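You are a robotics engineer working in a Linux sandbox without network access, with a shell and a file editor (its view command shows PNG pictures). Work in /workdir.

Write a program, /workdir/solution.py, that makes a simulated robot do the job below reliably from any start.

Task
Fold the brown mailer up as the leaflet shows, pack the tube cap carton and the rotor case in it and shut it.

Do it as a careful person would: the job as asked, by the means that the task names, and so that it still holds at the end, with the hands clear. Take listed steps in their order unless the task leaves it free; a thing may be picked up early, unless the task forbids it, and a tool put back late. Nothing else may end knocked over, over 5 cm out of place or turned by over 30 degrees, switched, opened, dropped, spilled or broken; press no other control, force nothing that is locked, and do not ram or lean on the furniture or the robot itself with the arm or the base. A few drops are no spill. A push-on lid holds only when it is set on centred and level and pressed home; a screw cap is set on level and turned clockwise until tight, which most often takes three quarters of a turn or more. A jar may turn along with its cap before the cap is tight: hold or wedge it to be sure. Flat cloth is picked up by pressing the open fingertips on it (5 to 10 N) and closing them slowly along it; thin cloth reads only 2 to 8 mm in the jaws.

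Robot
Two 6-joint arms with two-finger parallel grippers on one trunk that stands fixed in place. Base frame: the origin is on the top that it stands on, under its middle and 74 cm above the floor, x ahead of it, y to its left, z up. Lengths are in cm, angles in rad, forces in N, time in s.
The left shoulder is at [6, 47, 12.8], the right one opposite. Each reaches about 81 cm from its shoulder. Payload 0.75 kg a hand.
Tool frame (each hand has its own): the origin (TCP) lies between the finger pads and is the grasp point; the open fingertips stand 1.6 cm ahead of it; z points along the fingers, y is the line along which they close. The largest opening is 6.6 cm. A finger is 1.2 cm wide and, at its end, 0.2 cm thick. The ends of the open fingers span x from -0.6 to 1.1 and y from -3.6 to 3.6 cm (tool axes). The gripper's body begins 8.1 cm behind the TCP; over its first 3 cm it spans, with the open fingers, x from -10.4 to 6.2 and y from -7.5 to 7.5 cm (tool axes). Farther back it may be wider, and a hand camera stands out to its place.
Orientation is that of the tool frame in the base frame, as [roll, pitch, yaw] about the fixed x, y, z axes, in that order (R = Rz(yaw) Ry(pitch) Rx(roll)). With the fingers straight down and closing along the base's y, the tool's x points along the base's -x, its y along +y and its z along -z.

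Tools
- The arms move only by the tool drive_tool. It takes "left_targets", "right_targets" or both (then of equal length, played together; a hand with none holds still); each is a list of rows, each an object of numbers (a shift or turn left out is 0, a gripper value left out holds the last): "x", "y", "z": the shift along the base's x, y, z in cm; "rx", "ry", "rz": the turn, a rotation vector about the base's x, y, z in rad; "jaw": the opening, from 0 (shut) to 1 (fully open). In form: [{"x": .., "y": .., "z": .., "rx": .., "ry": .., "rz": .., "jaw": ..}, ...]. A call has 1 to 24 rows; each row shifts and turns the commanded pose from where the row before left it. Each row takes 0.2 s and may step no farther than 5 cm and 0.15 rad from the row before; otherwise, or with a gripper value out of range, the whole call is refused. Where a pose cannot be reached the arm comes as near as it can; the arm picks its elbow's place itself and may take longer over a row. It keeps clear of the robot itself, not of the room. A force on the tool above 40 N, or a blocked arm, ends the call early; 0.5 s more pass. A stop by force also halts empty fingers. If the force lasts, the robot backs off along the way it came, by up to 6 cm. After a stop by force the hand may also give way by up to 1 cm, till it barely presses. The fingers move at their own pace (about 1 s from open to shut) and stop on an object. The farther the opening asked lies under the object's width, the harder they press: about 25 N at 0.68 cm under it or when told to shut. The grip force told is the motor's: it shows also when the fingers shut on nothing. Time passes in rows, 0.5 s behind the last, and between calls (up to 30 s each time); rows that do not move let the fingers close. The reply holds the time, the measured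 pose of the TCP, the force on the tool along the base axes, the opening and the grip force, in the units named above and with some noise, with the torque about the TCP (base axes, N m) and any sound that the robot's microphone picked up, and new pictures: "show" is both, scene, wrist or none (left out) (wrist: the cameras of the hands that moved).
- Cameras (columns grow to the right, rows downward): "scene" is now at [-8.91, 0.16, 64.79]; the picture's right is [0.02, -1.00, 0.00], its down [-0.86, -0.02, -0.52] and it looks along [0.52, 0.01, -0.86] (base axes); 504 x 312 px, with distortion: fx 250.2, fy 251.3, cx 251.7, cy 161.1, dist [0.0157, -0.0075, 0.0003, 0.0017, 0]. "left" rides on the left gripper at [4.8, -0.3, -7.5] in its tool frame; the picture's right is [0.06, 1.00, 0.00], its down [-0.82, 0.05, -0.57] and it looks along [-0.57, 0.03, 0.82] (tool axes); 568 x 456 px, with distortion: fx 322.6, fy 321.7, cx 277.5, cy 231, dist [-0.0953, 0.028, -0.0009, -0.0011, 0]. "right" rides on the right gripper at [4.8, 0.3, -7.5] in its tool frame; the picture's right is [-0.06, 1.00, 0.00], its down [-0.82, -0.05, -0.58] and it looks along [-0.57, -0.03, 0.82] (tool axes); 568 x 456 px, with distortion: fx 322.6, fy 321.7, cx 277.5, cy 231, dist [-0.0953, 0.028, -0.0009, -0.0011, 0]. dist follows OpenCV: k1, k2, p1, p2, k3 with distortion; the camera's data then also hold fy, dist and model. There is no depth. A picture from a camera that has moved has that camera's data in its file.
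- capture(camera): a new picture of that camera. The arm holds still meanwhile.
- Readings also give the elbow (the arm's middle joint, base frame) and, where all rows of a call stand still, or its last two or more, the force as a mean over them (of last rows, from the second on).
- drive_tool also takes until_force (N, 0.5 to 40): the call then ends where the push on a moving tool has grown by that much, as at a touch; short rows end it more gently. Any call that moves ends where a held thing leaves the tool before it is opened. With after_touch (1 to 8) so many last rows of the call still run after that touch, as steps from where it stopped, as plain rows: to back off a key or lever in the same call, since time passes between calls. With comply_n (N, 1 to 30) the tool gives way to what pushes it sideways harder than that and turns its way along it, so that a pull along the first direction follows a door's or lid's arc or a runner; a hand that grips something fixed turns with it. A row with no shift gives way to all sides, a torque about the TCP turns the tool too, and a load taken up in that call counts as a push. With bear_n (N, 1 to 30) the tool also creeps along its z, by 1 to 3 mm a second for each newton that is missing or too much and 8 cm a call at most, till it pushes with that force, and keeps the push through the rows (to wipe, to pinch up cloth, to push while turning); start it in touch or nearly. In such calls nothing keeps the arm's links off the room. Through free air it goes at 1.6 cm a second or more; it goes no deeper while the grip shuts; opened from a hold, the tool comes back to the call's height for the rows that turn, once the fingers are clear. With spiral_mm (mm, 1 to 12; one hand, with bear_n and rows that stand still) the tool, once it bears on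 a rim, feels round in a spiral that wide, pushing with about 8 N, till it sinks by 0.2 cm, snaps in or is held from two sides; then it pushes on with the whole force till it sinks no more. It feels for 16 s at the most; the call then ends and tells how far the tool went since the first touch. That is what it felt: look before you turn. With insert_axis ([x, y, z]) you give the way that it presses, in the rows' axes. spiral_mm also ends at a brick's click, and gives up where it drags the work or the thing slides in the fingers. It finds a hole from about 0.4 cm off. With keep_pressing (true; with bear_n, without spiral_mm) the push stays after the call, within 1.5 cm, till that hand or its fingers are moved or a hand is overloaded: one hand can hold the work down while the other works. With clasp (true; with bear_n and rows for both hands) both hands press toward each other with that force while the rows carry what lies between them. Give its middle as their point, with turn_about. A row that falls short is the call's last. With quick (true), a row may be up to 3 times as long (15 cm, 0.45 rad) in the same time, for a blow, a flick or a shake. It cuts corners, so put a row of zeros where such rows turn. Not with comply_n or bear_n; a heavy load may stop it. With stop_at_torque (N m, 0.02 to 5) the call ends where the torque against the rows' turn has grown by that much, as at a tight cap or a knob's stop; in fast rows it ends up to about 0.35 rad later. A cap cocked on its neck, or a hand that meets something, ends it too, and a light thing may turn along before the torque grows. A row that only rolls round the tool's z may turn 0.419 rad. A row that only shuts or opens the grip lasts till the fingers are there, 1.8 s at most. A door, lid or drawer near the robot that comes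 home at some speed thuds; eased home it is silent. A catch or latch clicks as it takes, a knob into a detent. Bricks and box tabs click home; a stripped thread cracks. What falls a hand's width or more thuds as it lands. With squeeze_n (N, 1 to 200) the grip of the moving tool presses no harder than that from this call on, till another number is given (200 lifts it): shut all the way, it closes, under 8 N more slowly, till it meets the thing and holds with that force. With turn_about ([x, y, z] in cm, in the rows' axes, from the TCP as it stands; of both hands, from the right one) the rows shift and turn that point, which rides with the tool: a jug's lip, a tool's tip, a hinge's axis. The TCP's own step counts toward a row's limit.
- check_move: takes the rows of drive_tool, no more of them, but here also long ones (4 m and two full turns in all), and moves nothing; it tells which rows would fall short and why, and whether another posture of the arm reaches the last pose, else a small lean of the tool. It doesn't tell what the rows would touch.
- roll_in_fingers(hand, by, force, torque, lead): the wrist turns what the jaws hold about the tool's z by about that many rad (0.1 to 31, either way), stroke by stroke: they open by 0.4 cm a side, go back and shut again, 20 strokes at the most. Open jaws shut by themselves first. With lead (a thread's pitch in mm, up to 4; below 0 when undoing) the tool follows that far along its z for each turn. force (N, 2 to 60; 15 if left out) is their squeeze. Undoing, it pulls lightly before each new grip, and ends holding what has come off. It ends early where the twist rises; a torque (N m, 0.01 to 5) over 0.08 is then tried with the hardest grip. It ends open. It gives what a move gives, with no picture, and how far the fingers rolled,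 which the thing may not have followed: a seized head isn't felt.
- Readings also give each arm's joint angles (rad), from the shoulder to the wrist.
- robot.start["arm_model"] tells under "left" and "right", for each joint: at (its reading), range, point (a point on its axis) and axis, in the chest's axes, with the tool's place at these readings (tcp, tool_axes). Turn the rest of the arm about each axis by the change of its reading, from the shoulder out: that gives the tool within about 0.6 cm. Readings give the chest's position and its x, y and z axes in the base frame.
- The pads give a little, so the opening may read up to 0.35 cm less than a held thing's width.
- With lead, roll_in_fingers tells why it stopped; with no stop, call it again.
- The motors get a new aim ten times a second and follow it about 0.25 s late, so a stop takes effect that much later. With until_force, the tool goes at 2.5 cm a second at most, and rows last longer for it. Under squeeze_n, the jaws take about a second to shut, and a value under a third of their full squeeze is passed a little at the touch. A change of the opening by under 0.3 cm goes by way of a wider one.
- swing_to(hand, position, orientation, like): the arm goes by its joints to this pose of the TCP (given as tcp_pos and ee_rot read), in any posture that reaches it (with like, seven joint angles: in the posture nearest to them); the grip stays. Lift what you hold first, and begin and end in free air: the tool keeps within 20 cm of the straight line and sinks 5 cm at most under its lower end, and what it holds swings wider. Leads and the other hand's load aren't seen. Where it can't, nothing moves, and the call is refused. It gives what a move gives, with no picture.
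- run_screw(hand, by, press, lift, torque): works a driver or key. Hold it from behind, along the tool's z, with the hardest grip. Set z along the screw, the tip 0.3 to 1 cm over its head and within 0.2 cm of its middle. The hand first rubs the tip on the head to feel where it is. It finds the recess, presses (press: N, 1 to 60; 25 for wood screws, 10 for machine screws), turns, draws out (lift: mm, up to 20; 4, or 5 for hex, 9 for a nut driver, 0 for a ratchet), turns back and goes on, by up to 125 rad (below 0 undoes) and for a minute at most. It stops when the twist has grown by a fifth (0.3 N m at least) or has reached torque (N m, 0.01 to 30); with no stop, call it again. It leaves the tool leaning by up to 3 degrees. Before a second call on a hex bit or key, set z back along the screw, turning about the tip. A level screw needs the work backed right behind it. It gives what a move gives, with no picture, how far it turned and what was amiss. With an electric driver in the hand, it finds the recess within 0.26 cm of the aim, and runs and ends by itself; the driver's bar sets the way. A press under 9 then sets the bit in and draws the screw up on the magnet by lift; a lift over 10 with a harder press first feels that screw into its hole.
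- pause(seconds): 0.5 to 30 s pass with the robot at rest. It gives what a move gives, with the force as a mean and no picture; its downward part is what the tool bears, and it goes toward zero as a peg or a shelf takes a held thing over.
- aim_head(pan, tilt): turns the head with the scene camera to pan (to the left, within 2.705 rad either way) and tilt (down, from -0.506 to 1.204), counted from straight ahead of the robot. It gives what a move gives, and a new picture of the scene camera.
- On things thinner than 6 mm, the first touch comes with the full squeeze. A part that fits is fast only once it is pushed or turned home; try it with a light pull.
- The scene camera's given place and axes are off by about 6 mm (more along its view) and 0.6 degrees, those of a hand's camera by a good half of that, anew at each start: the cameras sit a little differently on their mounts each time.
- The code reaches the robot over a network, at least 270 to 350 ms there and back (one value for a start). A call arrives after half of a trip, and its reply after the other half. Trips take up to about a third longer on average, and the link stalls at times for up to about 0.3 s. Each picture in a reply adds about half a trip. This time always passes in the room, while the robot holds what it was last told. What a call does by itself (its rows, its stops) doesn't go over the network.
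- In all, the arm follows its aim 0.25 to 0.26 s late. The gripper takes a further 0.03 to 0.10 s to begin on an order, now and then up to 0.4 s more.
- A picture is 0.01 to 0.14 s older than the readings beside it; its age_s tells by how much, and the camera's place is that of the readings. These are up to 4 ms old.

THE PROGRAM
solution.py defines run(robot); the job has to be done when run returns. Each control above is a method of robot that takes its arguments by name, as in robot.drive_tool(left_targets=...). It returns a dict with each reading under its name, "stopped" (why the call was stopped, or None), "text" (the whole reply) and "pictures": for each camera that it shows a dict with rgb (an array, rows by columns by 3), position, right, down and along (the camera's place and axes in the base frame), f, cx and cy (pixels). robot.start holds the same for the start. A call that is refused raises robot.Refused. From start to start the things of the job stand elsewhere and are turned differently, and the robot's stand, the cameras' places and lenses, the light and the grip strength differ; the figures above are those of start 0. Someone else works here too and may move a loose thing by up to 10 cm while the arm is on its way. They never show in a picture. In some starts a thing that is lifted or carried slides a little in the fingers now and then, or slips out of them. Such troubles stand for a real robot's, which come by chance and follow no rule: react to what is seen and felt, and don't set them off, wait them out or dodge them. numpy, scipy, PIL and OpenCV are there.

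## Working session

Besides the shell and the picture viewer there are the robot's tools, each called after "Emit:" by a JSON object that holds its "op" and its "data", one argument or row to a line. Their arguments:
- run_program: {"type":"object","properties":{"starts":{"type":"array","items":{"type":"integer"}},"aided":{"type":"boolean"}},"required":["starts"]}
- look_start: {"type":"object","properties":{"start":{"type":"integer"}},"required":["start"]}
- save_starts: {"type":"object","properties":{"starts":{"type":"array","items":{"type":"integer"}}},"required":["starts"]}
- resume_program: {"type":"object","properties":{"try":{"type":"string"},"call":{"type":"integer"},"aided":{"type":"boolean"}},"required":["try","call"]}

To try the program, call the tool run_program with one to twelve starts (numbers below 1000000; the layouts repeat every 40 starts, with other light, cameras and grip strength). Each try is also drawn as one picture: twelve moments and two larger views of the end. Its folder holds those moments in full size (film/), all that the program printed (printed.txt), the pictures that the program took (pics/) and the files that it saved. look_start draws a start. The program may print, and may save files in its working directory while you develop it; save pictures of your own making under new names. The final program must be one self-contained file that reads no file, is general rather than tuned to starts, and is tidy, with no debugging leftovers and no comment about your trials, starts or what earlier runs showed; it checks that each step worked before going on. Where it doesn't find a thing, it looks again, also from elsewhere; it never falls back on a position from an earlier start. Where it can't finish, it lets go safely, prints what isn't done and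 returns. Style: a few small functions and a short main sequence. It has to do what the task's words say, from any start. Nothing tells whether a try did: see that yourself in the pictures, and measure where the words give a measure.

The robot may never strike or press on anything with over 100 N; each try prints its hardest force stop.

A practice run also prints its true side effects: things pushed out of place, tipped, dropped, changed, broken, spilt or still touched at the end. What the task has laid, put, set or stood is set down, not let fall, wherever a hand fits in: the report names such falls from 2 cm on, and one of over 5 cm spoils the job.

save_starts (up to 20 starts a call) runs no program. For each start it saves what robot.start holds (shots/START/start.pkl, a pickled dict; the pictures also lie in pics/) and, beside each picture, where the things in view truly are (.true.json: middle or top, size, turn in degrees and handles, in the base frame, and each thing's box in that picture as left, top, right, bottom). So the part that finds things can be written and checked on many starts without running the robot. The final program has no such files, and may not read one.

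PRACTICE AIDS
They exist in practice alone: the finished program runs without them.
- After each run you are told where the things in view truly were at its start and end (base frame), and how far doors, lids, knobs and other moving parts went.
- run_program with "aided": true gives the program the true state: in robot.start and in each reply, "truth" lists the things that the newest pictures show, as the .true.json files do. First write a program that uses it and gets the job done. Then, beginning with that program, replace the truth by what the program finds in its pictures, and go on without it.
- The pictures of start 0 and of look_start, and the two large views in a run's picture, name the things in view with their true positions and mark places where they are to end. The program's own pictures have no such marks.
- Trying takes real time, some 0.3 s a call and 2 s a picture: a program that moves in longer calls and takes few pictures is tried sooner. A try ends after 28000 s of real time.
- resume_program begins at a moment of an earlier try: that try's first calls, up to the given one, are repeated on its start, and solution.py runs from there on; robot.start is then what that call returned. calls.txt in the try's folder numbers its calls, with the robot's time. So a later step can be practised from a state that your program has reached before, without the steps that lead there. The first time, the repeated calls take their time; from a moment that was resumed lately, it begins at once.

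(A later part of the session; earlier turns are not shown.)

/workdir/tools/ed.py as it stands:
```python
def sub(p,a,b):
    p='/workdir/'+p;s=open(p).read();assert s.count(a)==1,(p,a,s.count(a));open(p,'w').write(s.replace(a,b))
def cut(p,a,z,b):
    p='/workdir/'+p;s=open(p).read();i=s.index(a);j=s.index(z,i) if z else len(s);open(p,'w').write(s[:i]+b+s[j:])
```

Emit:
{"op": "run_program", "data": {
  "starts": [37,15,8,2,19,25],
  "aided": true
}}

```text
start 37: the program ran to its end; ended at 179 s after 55 calls; force stops 0; side effects: none; picture: runs/061_start37/film.png
truly, at the start (base frame, cm): brown mailer middle [22.7, 2.4, 0.2], turned 95.0 degrees; tube cap carton middle [18.8, 30.3, 0.9], turned 23.0 degrees; brown mailer inside top [22.3, 2.3, 0.3], turned 95.0 degrees; rotor case middle [18.2, -29.6, 0.9], turned 30.0 degrees; brown mailer left wall top middle [24.0, -12.2, 0.2], turned to -0.0 degrees (shut 90.0, open 0.0); brown mailer left outer wall middle [23.7, -8.9, 0.2], turned to -0.0 degrees (shut 90.0, open 0.0); brown mailer left inner wall middle [24.3, -15.3, 0.2], turned to -0.0 degrees (shut 90.0, open 0.0); brown mailer left front ear middle [31.6, -7.1, 0.2], turned to -0.0 degrees (shut 90.0, open 0.0); brown mailer left back ear middle [15.7, -8.6, 0.2], turned to 0.0 degrees (shut 90.0, open 0.0); brown mailer front wall middle [30.7, 3.1, 0.2], turned to 0.0 degrees (shut 90.0, open 0.0); brown mailer right front ear middle [29.7, 13.3, 0.2], turned to -0.0 degrees (shut 90.0, open 0.0); brown mailer back wall middle [14.6, 1.6, 0.2], turned to -0.0 degrees (shut 90.0, open 0.0); brown mailer right outer wall middle [21.7, 13.6, 0.2], turned to -0.0 degrees (shut 90.0, open 0.0); brown mailer right wall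 top middle [21.4, 16.9, 0.2], turned to -0.0 degrees (shut 90.0, open 0.0); brown mailer right inner wall middle [21.1, 20.1, 0.2], turned to -0.0 degrees (shut 90.0, open 0.0); brown mailer left lid wing middle [7.6, -8.4, 0.2], turned to 0.0 degrees (shut 90.0, open 0.0)
truly, at the end (base frame, cm): brown mailer middle [22.5, -0.9, 0.2], turned 86.0 degrees; tube cap carton middle [18.8, 30.3, 0.9], turned 23.0 degrees; brown mailer inside top [22.1, -0.9, 0.3], turned 86.0 degrees; rotor case middle [11.5, -22.8, 0.9], turned 36.0 degrees; brown mailer right inner wall middle [23.8, 16.6, 1.3], turned to 20.2 degrees (shut 90.0, open 0.0); brown mailer left inner wall middle [21.2, -18.5, 1.3], turned to 19.7 degrees (shut 90.0, open 0.0); brown mailer left front ear middle [29.6, -11.7, 0.8], turned to 0.3 degrees (shut 90.0, open 0.0); brown mailer left wall top middle [21.4, -15.5, 0.3], turned to -0.3 degrees (shut 90.0, open 0.0); brown mailer right wall top middle [23.5, 13.6, 0.3], turned to 0.3 degrees (shut 90.0, open 0.0); brown mailer left outer wall middle [21.6, -12.2, 0.2], turned to 0.8 degrees (shut 90.0, open 0.0); brown mailer right front ear middle [31.1, 8.7, 0.8], turned to 0.1 degrees (shut 90.0, open 0.0); brown mailer right outer wall middle [23.3, 10.3, 0.2], turned to 0.7 degrees (shut 90.0, open 0.0); brown mailer right back ear middle [15.3, 9.9, 0.2], turned to 0.1 degrees (shut 90.0, open 0.0); brown mailer left back ear middle [13.8, -10.6, 0.2], turned to 0.1 degrees (shut 90.0, open 0.0); brown mailer front wall middle [30.4, -1.5, 0.8], turned to 13.0 degrees (shut 90.0, open 0.0); brown mailer right lid wing middle [7.1, 9.6, 0.2], turned to 0.1 degrees (shut 90.0, open 0.0)
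truly, parts that move: brown mailer left wall top turns from 90 (shut) to 0 (open) degrees: -0 at the start, -0.3 to 0.7 on the way, -0.3 at the end; brown mailer left outer wall turns from 90 (shut) to 0 (open) degrees: -0 at the start, -0.2 to 0.8 on the way, 0.8 at the end; brown mailer left inner wall turns from 90 (shut) to 0 (open) degrees: -0 at the start, -0 to 47.4 on the way, 19.7 at the end; brown mailer left front ear turns from 90 (shut) to 0 (open) degrees: -0 at the start, -0 to 0.3 on the way, 0.3 at the end; brown mailer left back ear turns from 90 (shut) to 0 (open) degrees: 0 at the start, 0 to 0.1 on the way, 0.1 at the end; brown mailer front wall turns from 90 (shut) to 0 (open) degrees: 0 at the start, 0 to 43.3 on the way, 13 at the end; brown mailer right front ear turns from 90 (shut) to 0 (open) degrees: -0 at the start, -0 to 0.1 on the way, 0.1 at the end; brown mailer back wall turns from 90 (shut) to 0 (open) degrees: -0 at the start, -0.5 to -0 on the way, -0.5 at the end

start 15: the program ran to its end; ended at 367 s after 119 calls; force stops 0; side effects: none; picture: runs/061_start15/film.png
truly, at the start (base frame, cm): brown mailer middle [13.2, -3.3, 0.2], turned -97.0 degrees; tube cap carton middle [31.1, -34.8, 0.9], turned -127.0 degrees; brown mailer inside top [13.6, -3.3, 0.3], turned -97.0 degrees; rotor case middle [15.2, 27.9, 0.9], turned -37.0 degrees; brown mailer left lid wing middle [30.2, 4.0, 0.2], turned to 0.0 degrees (shut 90.0, open 0.0); mailer leaflet middle [51.1, 1.3, 13.3], turned -92.0 degrees; brown mailer left back ear middle [22.3, 5.9, 0.2], turned to 0.0 degrees (shut 90.0, open 0.0); brown mailer right lid wing middle [28.0, -14.5, 0.2], turned to 0.0 degrees (shut 90.0, open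 0.0); brown mailer lid middle [29.1, -5.3, 0.2], turned to -0.0 degrees (shut 90.0, open 0.0); brown mailer tuck flap middle [36.6, -6.2, 0.2], turned to -0.0 degrees (shut 90.0, open 0.0); brown mailer left inner wall middle [15.3, 14.4, 0.2], turned to -0.0 degrees (shut 90.0, open 0.0); brown mailer right back ear middle [19.8, -14.4, 0.2], turned to 0.0 degrees (shut 90.0, open 0.0); brown mailer left wall top middle [14.9, 11.2, 0.2], turned to -0.0 degrees (shut 90.0, open 0.0); brown mailer left outer wall middle [14.5, 7.9, 0.2], turned to -0.0 degrees (shut 90.0, open 0.0); brown mailer back wall middle [21.2, -4.3, 0.2], turned to -0.0 degrees (shut 90.0, open 0.0); brown mailer right outer wall middle [11.8, -14.5, 0.2], turned to -0.0 degrees (shut 90.0, open 0.0)
truly, at the end (base frame, cm): brown mailer middle [25.6, -0.4, 0.2], turned 85.0 degrees; tube cap carton middle [31.1, -34.8, 0.9], turned -127.0 degrees; brown mailer inside top [25.2, -0.3, 0.3], turned 85.0 degrees; rotor case middle [15.2, 27.9, 0.9], turned -37.0 degrees; brown mailer right inner wall middle [27.0, 17.2, 1.2], turned to 18.1 degrees (shut 90.0, open 0.0); brown mailer left inner wall middle [24.2, -17.9, 1.1], turned to 18.3 degrees (shut 90.0, open 0.0); brown mailer left front ear middle [31.0, -11.1, 2.8], turned to -0.5 degrees (shut 90.0, open 0.0); brown mailer right lid wing middle [15.6, 9.8, 9.2], turned to 8.0 degrees (shut 90.0, open 0.0); brown mailer right wall top middle [26.7, 14.2, 0.2], turned to 0.6 degrees (shut 90.0, open 0.0); brown mailer left wall top middle [24.4, -14.9, 0.2], turned to 0.6 degrees (shut 90.0, open 0.0); brown mailer right front ear middle [32.6, 9.4, 2.7], turned to -0.5 degrees (shut 90.0, open 0.0); brown mailer left lid wing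 middle [13.9, -8.8, 9.0], turned to 0.4 degrees (shut 90.0, open 0.0); brown mailer right back ear middle [20.2, 10.3, 2.8], turned to -1.5 degrees (shut 90.0, open 0.0); brown mailer left outer wall middle [24.7, -11.6, 0.2], turned to -0.2 degrees (shut 90.0, open 0.0); brown mailer right outer wall middle [26.5, 10.9, 0.2], turned to 0.8 degrees (shut 90.0, open 0.0); brown mailer left back ear middle [18.7, -10.1, 2.8], turned to -1.1 degrees (shut 90.0, open 0.0)
truly, parts that move: brown mailer left lid wing turns from 90 (shut) to 0 (open) degrees: 0 at the start, 0 to 0.5 on the way, 0.4 at the end; brown mailer left back ear turns from 90 (shut) to 0 (open) degrees: 0 at the start, -1.1 to 0.6 on the way, -1.1 at the end; brown mailer right lid wing turns from 90 (shut) to 0 (open) degrees: 0 at the start, -2.4 to 44 on the way, 8 at the end; brown mailer lid turns from 90 (shut) to 0 (open) degrees: -0 at the start, -57.6 to 6.6 on the way, -29.8 at the end; brown mailer tuck flap turns from 90 (shut) to 0 (open) degrees: -0 at the start, -0 to 0.3 on the way, 0.3 at the end; brown mailer left inner wall turns from 90 (shut) to 0 (open) degrees: -0 at the start, -0 to 46.2 on the way, 18.3 at the end; brown mailer right back ear turns from 90 (shut) to 0 (open) degrees: 0 at the start, -3.3 to 0.4 on the way, -1.5 at the end; brown mailer left wall top turns from 90 (shut) to 0 (open) degrees: -0 at the start, -0.5 to 1.2 on the way, 0.6 at the end

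start 8: the program ran to its end; ended at 328 s after 102 calls; force stops 0; side effects: none; picture: runs/061_start8/film.png
truly, at the start (base frame, cm): brown mailer middle [15.4, 2.5, 0.2], turned 126.0 degrees; tube cap carton middle [13.7, 34.7, 0.9], turned -112.0 degrees; brown mailer inside top [15.1, 2.3, 0.3], turned 126.0 degrees; rotor case middle [14.6, -25.7, 0.9], turned -44.0 degrees; brown mailer left front ear middle [27.9, -1.1, 0.2], turned to -0.0 degrees (shut 90.0, open 0.0); brown mailer left inner wall middle [25.8, -11.9, 0.2], turned to -0.0 degrees (shut 90.0, open 0.0); brown mailer left wall top middle [23.9, -9.3, 0.2], turned to -0.0 degrees (shut 90.0, open 0.0); brown mailer left outer wall middle [22.0, -6.6, 0.2], turned to -0.0 degrees (shut 90.0, open 0.0); brown mailer front wall middle [22.0, 7.2, 0.2], turned to 0.0 degrees (shut 90.0, open 0.0); brown mailer left back ear middle [15.0, -10.4, 0.2], turned to 0.0 degrees (shut 90.0, open 0.0); brown mailer back wall middle [8.8, -2.2, 0.2], turned to -0.0 degrees (shut 90.0, open 0.0); brown mailer right front ear middle [15.9, 15.5, 0.2], turned to -0.0 degrees (shut 90.0, open 0.0); brown mailer left lid wing middle [7.8, -14.4, 0.2], turned to 0.0 degrees (shut 90.0, open 0.0); brown mailer right outer wall middle [8.8, 11.7, 0.2], turned to -0.0 degrees (shut 90.0, open 0.0); brown mailer lid middle [2.4, -6.8, 0.2], turned to -0.0 degrees (shut 90.0, open 0.0); brown mailer right wall top middle [6.9, 14.4, 0.2], turned to -0.0 degrees (shut 90.0, open 0.0)
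truly, at the end (base frame, cm): brown mailer middle [25.3, 0.0, 0.2], turned 88.0 degrees; tube cap carton middle [13.7, 34.7, 0.9], turned -112.0 degrees; brown mailer inside top [24.9, 0.0, 0.3], turned 88.0 degrees; rotor case middle [13.1, -27.9, 0.9], turned 0.0 degrees; brown mailer right inner wall middle [26.0, 17.5, 1.2], turned to 18.4 degrees (shut 90.0, open 0.0); brown mailer left inner wall middle [24.5, -17.6, 1.2], turned to 19.5 degrees (shut 90.0, open 0.0); brown mailer left front ear middle [31.0, -10.6, 2.7], turned to -0.6 degrees (shut 90.0, open 0.0); brown mailer right lid wing middle [14.9, 9.7, 9.2], turned to 10.2 degrees (shut 90.0, open 0.0); brown mailer right wall top middle [25.9, 14.5, 0.2], turned to 0.7 degrees (shut 90.0, open 0.0); brown mailer right front ear middle [31.9, 9.9, 2.7], turned to -0.5 degrees (shut 90.0, open 0.0); brown mailer left wall top middle [24.6, -14.6, 0.2], turned to 0.6 degrees (shut 90.0, open 0.0); brown mailer right back ear middle [19.6, 10.4, 2.8], turned to -1.4 degrees (shut 90.0, open 0.0); brown mailer left lid wing middle [13.9, -8.9, 8.9], turned to 0.2 degrees (shut 90.0, open 0.0); brown mailer right outer wall middle [25.7, 11.2, 0.2], turned to 0.7 degrees (shut 90.0, open 0.0); brown mailer left outer wall middle [24.8, -11.3, 0.2], turned to 0.0 degrees (shut 90.0, open 0.0); brown mailer left back ear middle [18.7, -10.0, 2.8], turned to -1.2 degrees (shut 90.0, open 0.0)
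truly, parts that move: brown mailer left front ear turns from 90 (shut) to 0 (open) degrees: -0 at the start, -0.6 to 0.1 on the way, -0.6 at the end; brown mailer left inner wall turns from 90 (shut) to 0 (open) degrees: -0 at the start, -0 to 48.3 on the way, 19.5 at the end; brown mailer left wall top turns from 90 (shut) to 0 (open) degrees: -0 at the start, -0 to 1.6 on the way, 0.6 at the end; brown mailer left outer wall turns from 90 (shut) to 0 (open) degrees: -0 at the start, -0.2 to 0.5 on the way, 0 at the end; brown mailer front wall turns from 90 (shut) to 0 (open) degrees: 0 at the start, 0 to 124.6 on the way, 68 at the end; brown mailer left back ear turns from 90 (shut) to 0 (open) degrees: 0 at the start, -1.2 to 0.4 on the way, -1.2 at the end; brown mailer back wall turns from 90 (shut) to 0 (open) degrees: -0 at the start, -0.1 to 136.1 on the way, 70.8 at the end; brown mailer right front ear turns from 90 (shut) to 0 (open) degrees: -0 at the start, -0.6 to 0.2 on the way, -0.5 at the end

start 2: the program ran to its end; ended at 324 s after 101 calls; force stops 0; side effects: none; picture: runs/061_start2/film.png
truly, at the start (base frame, cm): brown mailer middle [22.2, -1.8, 0.2], turned 88.0 degrees; tube cap carton middle [18.8, 25.7, 0.9], turned 65.0 degrees; brown mailer inside top [21.8, -1.8, 0.3], turned 88.0 degrees; rotor case middle [32.5, -26.9, 0.9], turned -149.0 degrees; brown mailer left front ear middle [29.8, -12.3, 0.2], turned to -0.0 degrees (shut 90.0, open 0.0); brown mailer front wall middle [30.3, -2.1, 0.2], turned to 0.0 degrees (shut 90.0, open 0.0); brown mailer left outer wall middle [21.8, -13.1, 0.2], turned to -0.0 degrees (shut 90.0, open 0.0); brown mailer left wall top middle [21.6, -16.4, 0.2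], turned to -0.0 degrees (shut 90.0, open 0.0); brown mailer right front ear middle [30.6, 8.1, 0.2], turned to -0.0 degrees (shut 90.0, open 0.0); brown mailer left inner wall middle [21.5, -19.6, 0.2], turned to -0.0 degrees (shut 90.0, open 0.0); brown mailer right inner wall middle [22.9, 16.0, 0.2], turned to -0.0 degrees (shut 90.0, open 0.0); brown mailer right wall top middle [22.8, 12.8, 0.2], turned to -0.0 degrees (shut 90.0, open 0.0); brown mailer right outer wall middle [22.7, 9.5, 0.2], turned to -0.0 degrees (shut 90.0, open 0.0); brown mailer left back ear middle [13.9, -11.7, 0.2], turned to 0.0 degrees (shut 90.0, open 0.0); brown mailer back wall middle [14.1, -1.5, 0.2], turned to -0.0 degrees (shut 90.0, open 0.0); brown mailer right back ear middle [14.7, 8.8, 0.2], turned to 0.0 degrees (shut 90.0, open 0.0)
truly, at the end (base frame, cm): brown mailer middle [26.7, -0.6, 0.2], turned 85.0 degrees; tube cap carton middle [19.4, 29.3, 0.9], turned 0.0 degrees; brown mailer inside top [26.3, -0.6, 0.3], turned 85.0 degrees; rotor case middle [32.5, -26.9, 0.9], turned -149.0 degrees; brown mailer right inner wall middle [28.3, 17.0, 1.2], turned to 17.9 degrees (shut 90.0, open 0.0); brown mailer left inner wall middle [25.1, -18.1, 1.1], turned to 19.2 degrees (shut 90.0, open 0.0); brown mailer left front ear middle [32.0, -11.4, 2.7], turned to -0.4 degrees (shut 90.0, open 0.0); brown mailer right lid wing middle [16.8, 9.7, 9.2], turned to 6.1 degrees (shut 90.0, open 0.0); brown mailer left wall top middle [25.4, -15.1, 0.2], turned to 0.5 degrees (shut 90.0, open 0.0); brown mailer right wall top middle [28.0, 13.9, 0.2], turned to 0.5 degrees (shut 90.0, open 0.0); brown mailer left lid wing middle [14.9, -8.9, 9.0], turned to 0.2 degrees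 (shut 90.0, open 0.0); brown mailer right front ear middle [33.8, 9.0, 2.7], turned to -0.4 degrees (shut 90.0, open 0.0); brown mailer right back ear middle [21.5, 10.2, 2.8], turned to -1.4 degrees (shut 90.0, open 0.0); brown mailer left outer wall middle [25.7, -11.9, 0.2], turned to -0.0 degrees (shut 90.0, open 0.0); brown mailer left back ear middle [19.6, -10.2, 2.8], turned to -1.2 degrees (shut 90.0, open 0.0); brown mailer right outer wall middle [27.7, 10.7, 0.2], turned to 0.9 degrees (shut 90.0, open 0.0)
truly, parts that move: brown mailer left front ear turns from 90 (shut) to 0 (open) degrees: -0 at the start, -0.5 to 0.3 on the way, -0.4 at the end; brown mailer front wall turns from 90 (shut) to 0 (open) degrees: 0 at the start, -0.2 to 124 on the way, 67.6 at the end; brown mailer left outer wall turns from 90 (shut) to 0 (open) degrees: -0 at the start, -0.2 to 0.5 on the way, -0 at the end; brown mailer left wall top turns from 90 (shut) to 0 (open) degrees: -0 at the start, -0.8 to 1.1 on the way, 0.5 at the end; brown mailer right front ear turns from 90 (shut) to 0 (open) degrees: -0 at the start, -0.5 to 0.1 on the way, -0.4 at the end; brown mailer left inner wall turns from 90 (shut) to 0 (open) degrees: -0 at the start, -0 to 46.6 on the way, 19.2 at the end; brown mailer right inner wall turns from 90 (shut) to 0 (open) degrees: -0 at the start, -0 to 46.8 on the way, 17.9 at the end; brown mailer right wall top turns from 90 (shut) to 0 (open) degrees: -0 at the start, -1.2 to 1 on the way, 0.5 at the end

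start 19: the program ran to its end; ended at 203 s after 60 calls; force stops 1, the hardest at 40 N; side effects: none; picture: runs/061_start19/film.png
truly, at the start (base frame, cm): brown mailer middle [13.2, 2.3, 0.2], turned 92.0 degrees; tube cap carton middle [18.2, 34.1, 0.9], turned -81.0 degrees; brown mailer inside top [12.8, 2.2, 0.3], turned 92.0 degrees; rotor case middle [7.0, -33.0, 0.9], turned 152.0 degrees; brown mailer left front ear middle [21.5, -7.7, 0.2], turned to -0.0 degrees (shut 90.0, open 0.0); brown mailer front wall middle [21.2, 2.6, 0.2], turned to 0.0 degrees (shut 90.0, open 0.0); brown mailer left outer wall middle [13.6, -9.0, 0.2], turned to -0.0 degrees (shut 90.0, open 0.0); brown mailer left wall top middle [13.7, -12.3, 0.2], turned to -0.0 degrees (shut 90.0, open 0.0); brown mailer left inner wall middle [13.8, -15.5, 0.2], turned to -0.0 degrees (shut 90.0, open 0.0); brown mailer right front ear middle [20.7, 12.8, 0.2], turned to -0.0 degrees (shut 90.0, open 0.0); brown mailer left back ear middle [5.6, -8.3, 0.2], turned to 0.0 degrees (shut 90.0, open 0.0); brown mailer right outer wall middle [12.7, 13.5, 0.2], turned to -0.0 degrees (shut 90.0, open 0.0); brown mailer back wall middle [5.0, 1.9, 0.2], turned to -0.0 degrees (shut 90.0, open 0.0); brown mailer right inner wall middle [12.5, 20.0, 0.2], turned to -0.0 degrees (shut 90.0, open 0.0); brown mailer right wall top middle [12.6, 16.8, 0.2], turned to -0.0 degrees (shut 90.0, open 0.0); brown mailer right back ear middle [4.8, 12.2, 0.2], turned to 0.0 degrees (shut 90.0, open 0.0)
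truly, at the end (base frame, cm): brown mailer middle [20.0, -0.2, 0.2], turned 89.0 degrees; tube cap carton middle [18.2, 34.1, 0.9], turned -81.0 degrees; brown mailer inside top [19.6, -0.2, 0.3], turned 89.0 degrees; rotor case middle [7.0, -33.0, 0.9], turned 152.0 degrees; brown mailer front wall middle [28.0, -0.4, 0.2], turned to -0.3 degrees (shut 90.0, open 0.0); brown mailer left front ear middle [27.7, -10.7, 0.2], turned to 1.2 degrees (shut 90.0, open 0.0); brown mailer left outer wall middle [19.7, -11.5, 0.2], turned to 0.3 degrees (shut 90.0, open 0.0); brown mailer right front ear middle [28.2, 9.8, 0.2], turned to 1.4 degrees (shut 90.0, open 0.0); brown mailer left wall top middle [19.6, -14.8, 0.2], turned to 0.6 degrees (shut 90.0, open 0.0); brown mailer left inner wall middle [19.5, -17.8, 1.2], turned to 18.2 degrees (shut 90.0, open 0.0); brown mailer right outer wall middle [20.2, 11.1, 0.2], turned to 0.0 degrees (shut 90.0, open 0.0); brown mailer back wall middle [11.8, 0.0, 0.2], turned to 0.0 degrees (shut 90.0, open 0.0); brown mailer left back ear middle [11.8, -10.3, 0.2], turned to 0.4 degrees (shut 90.0, open 0.0); brown mailer right wall top middle [20.3, 14.4, 0.2], turned to 0.9 degrees (shut 90.0, open 0.0); brown mailer right inner wall middle [20.4, 17.4, 1.1], turned to 18.5 degrees (shut 90.0, open 0.0); brown mailer right back ear middle [12.3, 10.2, 0.2], turned to 0.1 degrees (shut 90.0, open 0.0)
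truly, parts that move: brown mailer left front ear turns from 90 (shut) to 0 (open) degrees: -0 at the start, -0 to 1.2 on the way, 1.2 at the end; brown mailer front wall turns from 90 (shut) to 0 (open) degrees: 0 at the start, -0.3 to 1.2 on the way, -0.3 at the end; brown mailer left outer wall turns from 90 (shut) to 0 (open) degrees: -0 at the start, -0.2 to 0.4 on the way, 0.3 at the end; brown mailer left wall top turns from 90 (shut) to 0 (open) degrees: -0 at the start, -0.5 to 1.2 on the way, 0.6 at the end; brown mailer left inner wall turns from 90 (shut) to 0 (open) degrees: -0 at the start, -0 to 45.8 on the way, 18.2 at the end; brown mailer right front ear turns from 90 (shut) to 0 (open) degrees: -0 at the start, -0 to 1.4 on the way, 1.4 at the end; brown mailer left back ear turns from 90 (shut) to 0 (open) degrees: 0 at the start, 0 to 0.4 on the way, 0.4 at the end; brown mailer right outer wall turns from 90 (shut) to 0 (open) degrees: -0 at the start, -0.2 to 0.3 on the way, 0 at the end

start 25: the program ran to its end; ended at 118 s after 38 calls; force stops 0; side effects: mailer right inner is still touched; picture: runs/061_start25/film.png
truly, at the start (base frame, cm): brown mailer middle [23.4, 3.7, 0.2], turned 76.0 degrees; tube cap carton middle [1.4, 23.2, 0.9], turned -107.0 degrees; brown mailer inside top [23.0, 3.8, 0.3], turned 76.0 degrees; rotor case middle [4.2, -16.1, 0.9], turned -4.0 degrees; brown mailer left front ear middle [28.7, -8.1, 0.2], turned to -0.0 degrees (shut 90.0, open 0.0); brown mailer front wall middle [31.2, 1.8, 0.2], turned to 0.0 degrees (shut 90.0, open 0.0); brown mailer left outer wall middle [20.7, -7.3, 0.2], turned to -0.0 degrees (shut 90.0, open 0.0); brown mailer left wall top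 middle [20.0, -10.5, 0.2], turned to -0.0 degrees (shut 90.0, open 0.0); brown mailer left inner wall middle [19.2, -13.6, 0.2], turned to -0.0 degrees (shut 90.0, open 0.0); brown mailer right inner wall middle [27.6, 21.0, 0.2], turned to -0.0 degrees (shut 90.0, open 0.0); brown mailer right wall top middle [26.8, 17.9, 0.2], turned to -0.0 degrees (shut 90.0, open 0.0); brown mailer right front ear middle [33.5, 11.8, 0.2], turned to -0.0 degrees (shut 90.0, open 0.0); brown mailer right outer wall middle [26.0, 14.7, 0.2], turned to -0.0 degrees (shut 90.0, open 0.0); brown mailer left back ear middle [13.3, -4.4, 0.2], turned to 0.0 degrees (shut 90.0, open 0.0); brown mailer back wall middle [15.5, 5.6, 0.2], turned to -0.0 degrees (shut 90.0, open 0.0); brown mailer right back ear middle [18.1, 15.5, 0.2], turned to 0.0 degrees (shut 90.0, open 0.0)
truly, at the end (base frame, cm): brown mailer middle [21.7, -0.6, 0.2], turned 87.0 degrees; tube cap carton middle [1.4, 23.2, 0.9], turned -107.0 degrees; brown mailer inside top [21.3, -0.6, 0.3], turned 87.0 degrees; rotor case middle [-1.7, -18.5, 0.9], turned -7.0 degrees; brown mailer right inner wall middle [22.6, 17.2, 0.2], turned to 0.4 degrees (shut 90.0, open 0.0); brown mailer right wall top middle [22.4, 14.0, 0.2], turned to -0.4 degrees (shut 90.0, open 0.0); brown mailer right outer wall middle [22.3, 10.7, 0.2], turned to -0.0 degrees (shut 90.0, open 0.0); brown mailer right front ear middle [30.2, 9.3, 0.2], turned to 0.1 degrees (shut 90.0, open 0.0); brown mailer right back ear middle [14.3, 10.0, 0.2], turned to 0.1 degrees (shut 90.0, open 0.0); brown mailer front wall middle [29.8, -1.0, 0.2], turned to 0.1 degrees (shut 90.0, open 0.0); brown mailer right lid wing middle [6.1, 9.5, 0.2],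 turned to 0.0 degrees (shut 90.0, open 0.0); brown mailer back wall middle [13.6, -0.2, 0.2], turned to -0.0 degrees (shut 90.0, open 0.0); brown mailer left inner wall middle [20.9, -18.4, 0.2], turned to -0.0 degrees (shut 90.0, open 0.0); brown mailer left wall top middle [21.1, -15.2, 0.2], turned to 0.6 degrees (shut 90.0, open 0.0); brown mailer left front ear middle [29.2, -11.2, 0.2], turned to 0.0 degrees (shut 90.0, open 0.0); brown mailer left outer wall middle [21.2, -11.9, 0.2], turned to 0.0 degrees (shut 90.0, open 0.0)
truly, parts that move: brown mailer left front ear turns from 90 (shut) to 0 (open) degrees: -0 at the start, -0 to -0 on the way, 0 at the end; brown mailer front wall turns from 90 (shut) to 0 (open) degrees: 0 at the start, 0 to 0.1 on the way, 0.1 at the end; brown mailer left outer wall turns from 90 (shut) to 0 (open) degrees: -0 at the start, -0.1 to -0 on the way, 0 at the end; brown mailer left wall top turns from 90 (shut) to 0 (open) degrees: -0 at the start, -0 to 0.6 on the way, 0.6 at the end; brown mailer left inner wall turns from 90 (shut) to 0 (open) degrees: -0 at the start, -0 to -0 on the way, -0 at the end; brown mailer right inner wall turns from 90 (shut) to 0 (open) degrees: -0 at the start, -0 to 0.4 on the way, 0.4 at the end; brown mailer right wall top turns from 90 (shut) to 0 (open) degrees: -0 at the start, -0.4 to 0.7 on the way, -0.4 at the end; brown mailer right front ear turns from 90 (shut) to 0 (open) degrees: -0 at the start, -0 to 0.1 on the way, 0.1 at the end
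```

```bash
cd /workdir && cat > tools/s.sh <<'E'
#!/bin/bash
# s.sh RUNPREFIX [pattern]: summary of steps, checks and troubles
for d in /workdir/runs/$1*; do echo "#### $(basename $d)"; grep -E "${2:-^==|^!|follow|abort}" $d/log.txt | sed -E 's/ from call ([0-9]+) t=([0-9]+) clock .*/ c\1 \2s/; s/ agree / /; s/ clear [0-9]+//; s/^ +//' | cut -c1-${3:-150}; done
E
chmod +x tools/s.sh; tools/s.sh 061
```

```text
#### 061_start15
#9 follow 0.97 at 13.4,-3.5,-187 0.97 err 0.23,-0.16,0.3
== 0 make_room carton c12 46s
#11 follow 0.97 at 13.4,-3.4,-187 0.97 err 0.25,-0.13,0.4
== 1 make_room case c14 50s
#13 follow 0.97 at 13.4,-3.4,-187 0.97 err 0.25,-0.14,0.4
== 2 crease_inner_wall left c16 54s
#16 follow 0.90 at 13.4,-0.6,113 0.93 err 0.30,-0.15,0.9
#19 follow 0.82 at 13.3,-1.0,64 0.93 err 0.28,-0.22,0.9
#22 follow 0.87 at 21.1,-1.0,3 0.91 err 0.33,-0.17,0.8
#24 follow 0.90 at 21.2,-0.6,3 0.91 err 0.28,-0.20,0.1 Linn=18(-3)
== 3 crease_inner_wall right c50 158s
#26 follow 0.90 at 21.2,-1.0,3 0.91 err 0.34,-0.15,0.8 Rinn=19
== 4 crease_front_wall right c57 184s
#28 follow 0.90 at 20.7,-1.2,2 0.91 err 0.24,-0.22,0.8 front=15
== 5 fold_front_wall right c64 208s
#31 follow 0.90 at 22.0,-0.4,1 0.91 err 0.18,-0.22,0.8
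#33 follow 0.90 at 21.9,-1.3,1 0.91 err 0.27,-0.16,1.0 front=70
== 6 crease_wing left c82 258s
#36 follow 0.94 at 30.3,-0.5,1 0.97 err 0.20,-0.10,0.5
#38 follow 0.96 at 30.1,-0.2,-0 0.97 err 0.13,-0.07,0.6 Lwin=18
== 7 fold_back_wall left c98 307s
#41 follow 0.89 at 25.8,-0.6,-4 0.95 err 0.19,-0.16,1.0 Lwin=8
== end 01:26:55
#### 061_start19
#9 follow 0.86 at 13.5,2.5,3 0.86 err 0.31,0.20,0.9
== 0 make_room carton c12 47s
#11 follow 0.85 at 13.5,2.5,3 0.85 err 0.29,0.19,0.8
== 1 make_room case c14 52s
#13 follow 0.85 at 13.5,2.5,3 0.86 err 0.28,0.20,0.9
== 2 crease_inner_wall left c16 57s
#16 follow 0.88 at 21.2,0.4,2 0.90 err 0.35,0.41,0.9
#18 follow 0.90 at 21.2,0.5,2 0.90 err 0.32,0.28,0.9 Linn=19(-3)
== 3 crease_inner_wall right c32 112s
#20 follow 0.90 at 21.2,0.3,2 0.90 err 0.32,0.32,0.8 Rinn=18(-2)
== 4 crease_front_wall right c39 144s
! crease_front_wall (right): the right hand missed its grip.
#22 follow 0.82 at 19.2,0.3,0 0.89 err 0.30,0.27,0.2 Lbe=0(+4)
#25 follow 0.90 at 21.5,0.1,0 0.91 err 0.32,0.28,0.5
! crease_front_wall (right): stopped in row 1 (right hand): the force on the tool passed its limit at 40 N (the readings are from after the stop); the
#27 abort at 21.4,-0.0,0 err 1.35,0.17,1.3
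== end 01:20:25
#### 061_start2
#9 follow 0.91 at 21.8,-1.9,-2 0.91 err -0.38,-0.12,-0.3
== 0 make_room carton c12 47s
#14 follow 0.91 at 21.8,-1.9,-2 0.91 err -0.36,-0.12,-0.3
== 1 make_room case c23 79s
#16 follow 0.91 at 21.8,-1.9,-2 0.91 err -0.35,-0.12,-0.3
== 2 crease_inner_wall left c25 84s
#19 follow 0.90 at 22.4,0.4,1 0.90 err -0.41,-0.17,0.4
#21 follow 0.90 at 22.4,0.9,2 0.91 err -0.41,-0.21,-0.1 Linn=18
== 3 crease_inner_wall right c42 133s
#23 follow 0.91 at 22.5,0.6,1 0.91 err -0.41,-0.17,0.5 Rinn=19(-2)
== 4 crease_front_wall right c49 161s
#25 follow 0.89 at 22.2,0.4,-0 0.91 err -0.43,-0.18,-0.0 front=14
== 5 fold_front_wall right c56 185s
#27 follow 0.90 at 22.1,0.1,-1 0.90 err -0.47,-0.19,0.1 front=70
== 6 crease_wing left c65 215s
#30 follow 0.95 at 30.5,-0.0,-0 0.96 err -0.47,-0.22,-0.1
#32 follow 0.95 at 30.5,-0.1,-1 0.96 err -0.50,-0.17,0.4 Lwin=18
== 7 fold_back_wall left c81 265s
#35 follow 0.89 at 26.3,-0.8,-5 0.96 err -0.45,-0.15,-0.1 Lwin=6
== end 01:24:26
#### 061_start25
#9 follow 0.93 at 23.7,3.7,-13 0.93 err 0.32,0.05,1.0
== 0 make_room carton c12 46s
#11 follow 0.93 at 23.7,3.7,-13 0.93 err 0.32,0.04,1.1
== 1 make_room case c14 50s
! make_room (case): the right hand missed its grip.
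#15 follow 0.93 at 23.7,3.8,-13 0.94 err 0.33,0.05,1.1
#17 follow 0.93 at 23.7,3.8,-13 0.94 err 0.33,0.06,1.1
== 2 crease_inner_wall left c24 80s
#20 follow 0.89 at 22.1,-0.0,-2 0.90 err 0.32,0.15,0.2
! crease_inner_wall (left): the left hand missed its grip.
#22 abort at 22.1,0.0,-2 err 0.42,0.63,1.1
== end 01:17:24
#### 061_start37
#9 follow 0.91 at 23.1,2.2,5 0.91 err 0.39,-0.17,0.3
== 0 make_room carton c12 46s
#11 follow 0.91 at 23.1,2.2,5 0.91 err 0.41,-0.16,0.3
== 1 make_room case c14 50s
#13 follow 0.91 at 23.1,2.2,5 0.91 err 0.40,-0.17,0.3
== 2 crease_inner_wall left c16 54s
#16 follow 0.90 at 22.4,-0.6,-2 0.91 err 0.44,-0.17,-0.1
#18 follow 0.91 at 22.5,-0.5,-2 0.91 err 0.40,-0.12,0.1 Linn=20
== 3 crease_inner_wall right c33 103s
#20 follow 0.91 at 22.6,-0.5,-2 0.91 err 0.43,-0.09,-0.1 Rinn=20
== 4 crease_front_wall right c40 129s
#22 follow 0.89 at 23.1,-1.0,-3 0.91 err 0.40,-0.16,0.0
! crease_front_wall (right) did not take.
#24 follow 0.91 at 22.9,-1.1,-4 0.92 err 0.35,-0.19,-0.3 front=13
! crease_front_wall (right) did not take.
#25 abort at 22.9,-1.1,-4 err 0.35,-0.19,-0.3
== end 01:19:33
#### 061_start8
#9 follow 0.91 at 15.7,2.3,35 0.91 err 0.31,-0.22,-0.9
== 0 make_room carton c12 46s
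#11 follow 0.91 at 15.7,2.3,35 0.91 err 0.32,-0.24,-0.9
== 1 make_room case c14 50s
#16 follow 0.91 at 15.7,2.3,35 0.91 err 0.32,-0.24,-0.9
== 2 crease_inner_wall left c25 81s
#19 follow 0.89 at 22.3,-0.7,4 0.91 err 0.26,-0.33,-0.3
#21 follow 0.91 at 22.3,-0.5,4 0.91 err 0.27,-0.25,-0.4 Linn=19
== 3 crease_inner_wall right c42 134s
#23 follow 0.91 at 22.3,-0.6,3 0.91 err 0.32,-0.29,-0.5 Rinn=20
== 4 crease_front_wall right c49 160s
#25 follow 0.91 at 22.1,-0.7,2 0.92 err 0.25,-0.32,-0.8 front=15
== 5 fold_front_wall right c56 184s
#27 follow 0.90 at 22.1,-1.1,2 0.91 err 0.25,-0.27,-0.6 front=71
== 6 crease_wing left c65 214s
#30 follow 0.96 at 30.8,-0.4,1 0.97 err 0.20,-0.32,-0.9
#32 follow 0.96 at 30.8,-0.9,1 0.97 err 0.24,-0.30,-0.3 Lwin=19
== 7 fold_back_wall left c81 264s
#35 follow 0.88 at 25.5,-0.4,-3 0.97 err 0.24,-0.35,-1.1 Lwin=10(-2)
== end 01:24:49
```

```bash
cd /workdir; echo '--19'; grep -A22 '== 4' runs/061_start19/log.txt | cut -c1-160 | grep -v look_from; tail -9 runs/061_start19/log.txt | cut -c1-200; echo '--25'; grep -A50 '== 1' runs/061_start25/log.txt | cut -c1-160 | grep -v look_from
```

```text
--19
== 4 crease_front_wall right from call 39 t=144 clock 01:18:26
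40 148s approach<crease r[4.7 -3. 5.3] lag[-0. 0.1 0.1] F9 w6.57 
   #21 glance 0.96 at 21.1,0.2,2 agree 0.98 clear 8 err 0.16,0.17,0.7
41 150s crease<crease_front_wall r[4.7 -3. 0.3] lag[-0. -0.1 -0. ] F16 w6.60 
42 152s crease<crease_front_wall r[4.7 -3.1 0.3] lag[0. 0. 0.] F17 w6.60 
43 158s grip<crease r[4.7 -3.1 0.3] lag[0.2 -0.1 0.1] F17 w4.77 
! crease_front_wall (right): the right hand missed its grip.
44 160s release<let_go l[8.5 22.2 26.7] lag[0.1 -0.1 -0.2] F3 w6.60 
45 164s release<let_go r[4.9 -3.2 8.3] lag[-0. 0. -0.2] F4 w6.60 
   #22 follow 0.82 at 19.2,0.3,0 agree 0.89 clear 256 err 0.30,0.27,0.2 Lbe=0(+4)
47 170s approach<hold l[0. 11.5 7.3] lag[0.2 -0.1 -0.1] F5 w0.00 
   #23 glance 0.92 at 19.1,0.2,0 agree 0.93 clear 21 err 0.19,0.17,0.2
48 173s hold<square_up l[-0. 11.5 0.3] lag[-0. 0.1 0.1] F23 w0.00 
49 175s approach<hold r[0. -11.5 7.3] lag[0.3 0.1 -0.1] F6 w0.00 
   #24 glance 0.90 at 19.1,0.3,0 agree 0.91 clear 77 err 0.19,0.39,1.0
50 178s hold<square_up r[0. -11.5 0.3] lag[0.1 -0.2 0.1] F23 w0.00 
51 180s slide<drag l[-0. 11.4 0.3] lag[-0.1 -0.3 0.1] F22 w0.00 r[0. -11.5 0.3] lag[-0.2 0.3 0.1] F24 w0.00 
52 181s slide<drag l[-0. 11.4 0.3] lag[0. -0.3 0.1] F10 w0.00 r[0. -11.5 0.3] lag[-0. 0.3 0.1] F12 w0.00 
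53 184s release<square_up l[1.5 12.7 9.9] lag[-0. -0. -0.1] F4 w0.00 
54 186s release<square_up r[1.5 -12.8 9.9] lag[-0.1 0.2 -0. ] F3 w0.00 
   #25 follow 0.90 at 21.5,0.1,0 agree 0.91 clear 237 err 0.32,0.28,0.5
56 193s approach<crease r[4.7 -3. 5.3] lag[-0.3 -0.1 0. ] F7 w6.57 
   #26 glance 0.96 at 21.4,-0.0,0 agree 0.98 clear 10 err 0.15,0.17,0.3
57 195s crease<crease_front_wall r[4.7 -3. 0.3] lag[-0.2 -0.1 -0. ] F15 w6.60 
58 197s crease<crease_front_wall r[4.5 -3.1 0.3] lag[0. 0. 0.] F17 w6.60 
59 201s grip<crease r[4.5 -3.1 0.3] lag[0.8 -0.3 0.1] F3 w1.83 stopped in row 1 (right hand): the force on the tool passed its limit at 40 N (the readings are from after the stop); the commanded pose 
! crease_front_wall (right): stopped in row 1 (right hand): the force on the tool passed its limit at 40 N (the readings are from after the stop); the commanded pose is now the measured one.
60 202s print l[7.9 21. 19. ] lag[-0.1 0. 0. ] F2 w6.60 r[5.3 -3.4 0.4] lag[-0. -0. 0.] F2 w1.83 
   #27 abort at 21.4,-0.0,0 err 1.35,0.17,1.3
== end 01:20:25
--25
== 1 make_room case from call 14 t=50 clock 01:14:52
   item case left 0.06 [-5.8 -9.8  0.  80.2] err -10.00,6.30,84 z0.9 tilt 0
   item case right 0.21 [  4.8 -16.    0.   52.2] err 0.64,0.14,56 z0.9 tilt 0
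   item case scene 1.00 [  4.8 -16.2   0.   -4.3] err 0.60,-0.10,-0 z0.9 tilt 0
   item carton left 0.43 [ 12.7 -46.2   0.  135.5] err 11.28,-69.36,62 z0.9 tilt 0
   item carton right 0.39 [ 12.9  10.1   0.  100.6] err 11.52,-13.12,28 z0.9 tilt 0
   item carton scene 0.94 [ 1.6 23.1  0.  76. ] err 0.24,-0.08,3 z0.9 tilt 0
17 60s pick<make_room r[-14. -23.7 9.6] lag[0.2 0.1 -0. ] F2 w6.60 
   item case right 1.00 [  4.7 -16.    0.   -2.4] err 0.52,0.10,2 z0.9 tilt 0
18 63s pick<make_room r[-14.1 -23.5 0.7] lag[0.1 -0. 0.1] F3 w6.60 
19 66s grip<pick r[-14.1 -23.5 0.7] lag[0. -0.1 -0.1] F2 w0.00 
! make_room (case): the right hand missed its grip.
20 69s release<let_go l[1. 19.4 27. ] lag[0.1 0.1 0. ] F4 w6.60 
21 71s release<let_go r[-12.6 -23.3 8.2] lag[-0. 0.1 0. ] F4 w2.01 
   #15 follow 0.93 at 23.7,3.8,-13 agree 0.94 clear 162 err 0.33,0.05,1.1
   item case left 0.08 [-7.9 -9.6  0.  74.9] err -6.18,8.90,82 z0.9 tilt 0
   item case right 0.00 [ 26.  -54.    0.  -24.5] err 27.66,-35.54,-17 z0.9 tilt 0
   item case scene 1.00 [ -1.1 -18.7   0.   -5.8] err 0.58,-0.18,1 z0.9 tilt 0
   #17 follow 0.93 at 23.7,3.8,-13 agree 0.94 clear 162 err 0.33,0.06,1.1
== 2 crease_inner_wall left from call 24 t=80 clock 01:15:50
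25 82s approach<hold l[0. 11.5 7.3] lag[0.4 -0.1 -0.2] F5 w0.00 
   #18 glance 0.98 at 23.7,3.8,-13 agree 0.98 clear 5 err 0.32,0.08,1.2
26 85s hold<square_up l[0. 11.5 0.3] lag[0.1 0.1 0.2] F25 w0.00 
27 88s approach<hold r[0. -11.5 7.3] lag[-0.2 -0.1 0.1] F4 w0.00 
   #19 glance 0.92 at 23.7,4.0,-13 agree 0.94 clear 57 err 0.32,0.34,1.0
28 90s hold<square_up r[-0. -11.5 0.3] lag[-0. -0.4 0.1] F20 w0.00 
29 93s slide<drag l[0. 11.2 0.3] lag[0.3 0.2 0.1] F7 w0.00 r[-0. -11.5 0.3] lag[-0.3 -0.4 0. ] F11 w0.00 
30 94s slide<drag l[0. 11.2 0.3] lag[0.1 0.2 0.1] F19 w0.00 r[-0. -11.5 0.3] lag[-0.3 -0.3 0. ] F11 w0.00 
31 97s release<square_up l[1.7 13. 9.9] lag[0.1 -0.2 -0.2] F4 w0.00 
32 99s release<square_up r[1.4 -13.4 9.8] lag[0.2 -0. -0.1] F3 w0.00 
   #20 follow 0.89 at 22.1,-0.0,-2 agree 0.90 clear 255 err 0.32,0.15,0.2
34 106s approach<crease l[2.5 14.2 5.3] lag[0. 0.1 -0.2] F3 w6.60 
   #21 glance 0.99 at 22.1,0.0,-2 agree 0.99 clear 3 err 0.32,0.23,0.1
35 109s crease<crease_inner_wall l[2.5 14.2 0.3] lag[-0.1 0.2 0.2] F21 w6.60 
36 110s crease<crease_inner_wall l[2.4 14.4 0.5] lag[-0.2 0.4 -0.1] F2 w6.60 
37 116s grip<crease l[2.4 14.4 0.5] lag[-0. 0.7 -0.1] F10 w3.56 
! crease_inner_wall (left): the left hand missed its grip.
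38 118s print l[2.4 14.4 0.5] lag[0. 0.7 -0.1] F11 w3.35 r[7.6 -20.8 19. ] lag[-0.2 -0.1 -0.1] F2 w6.60 
   #22 abort at 22.1,0.0,-2 err 0.42,0.63,1.1
== end 01:17:24
```

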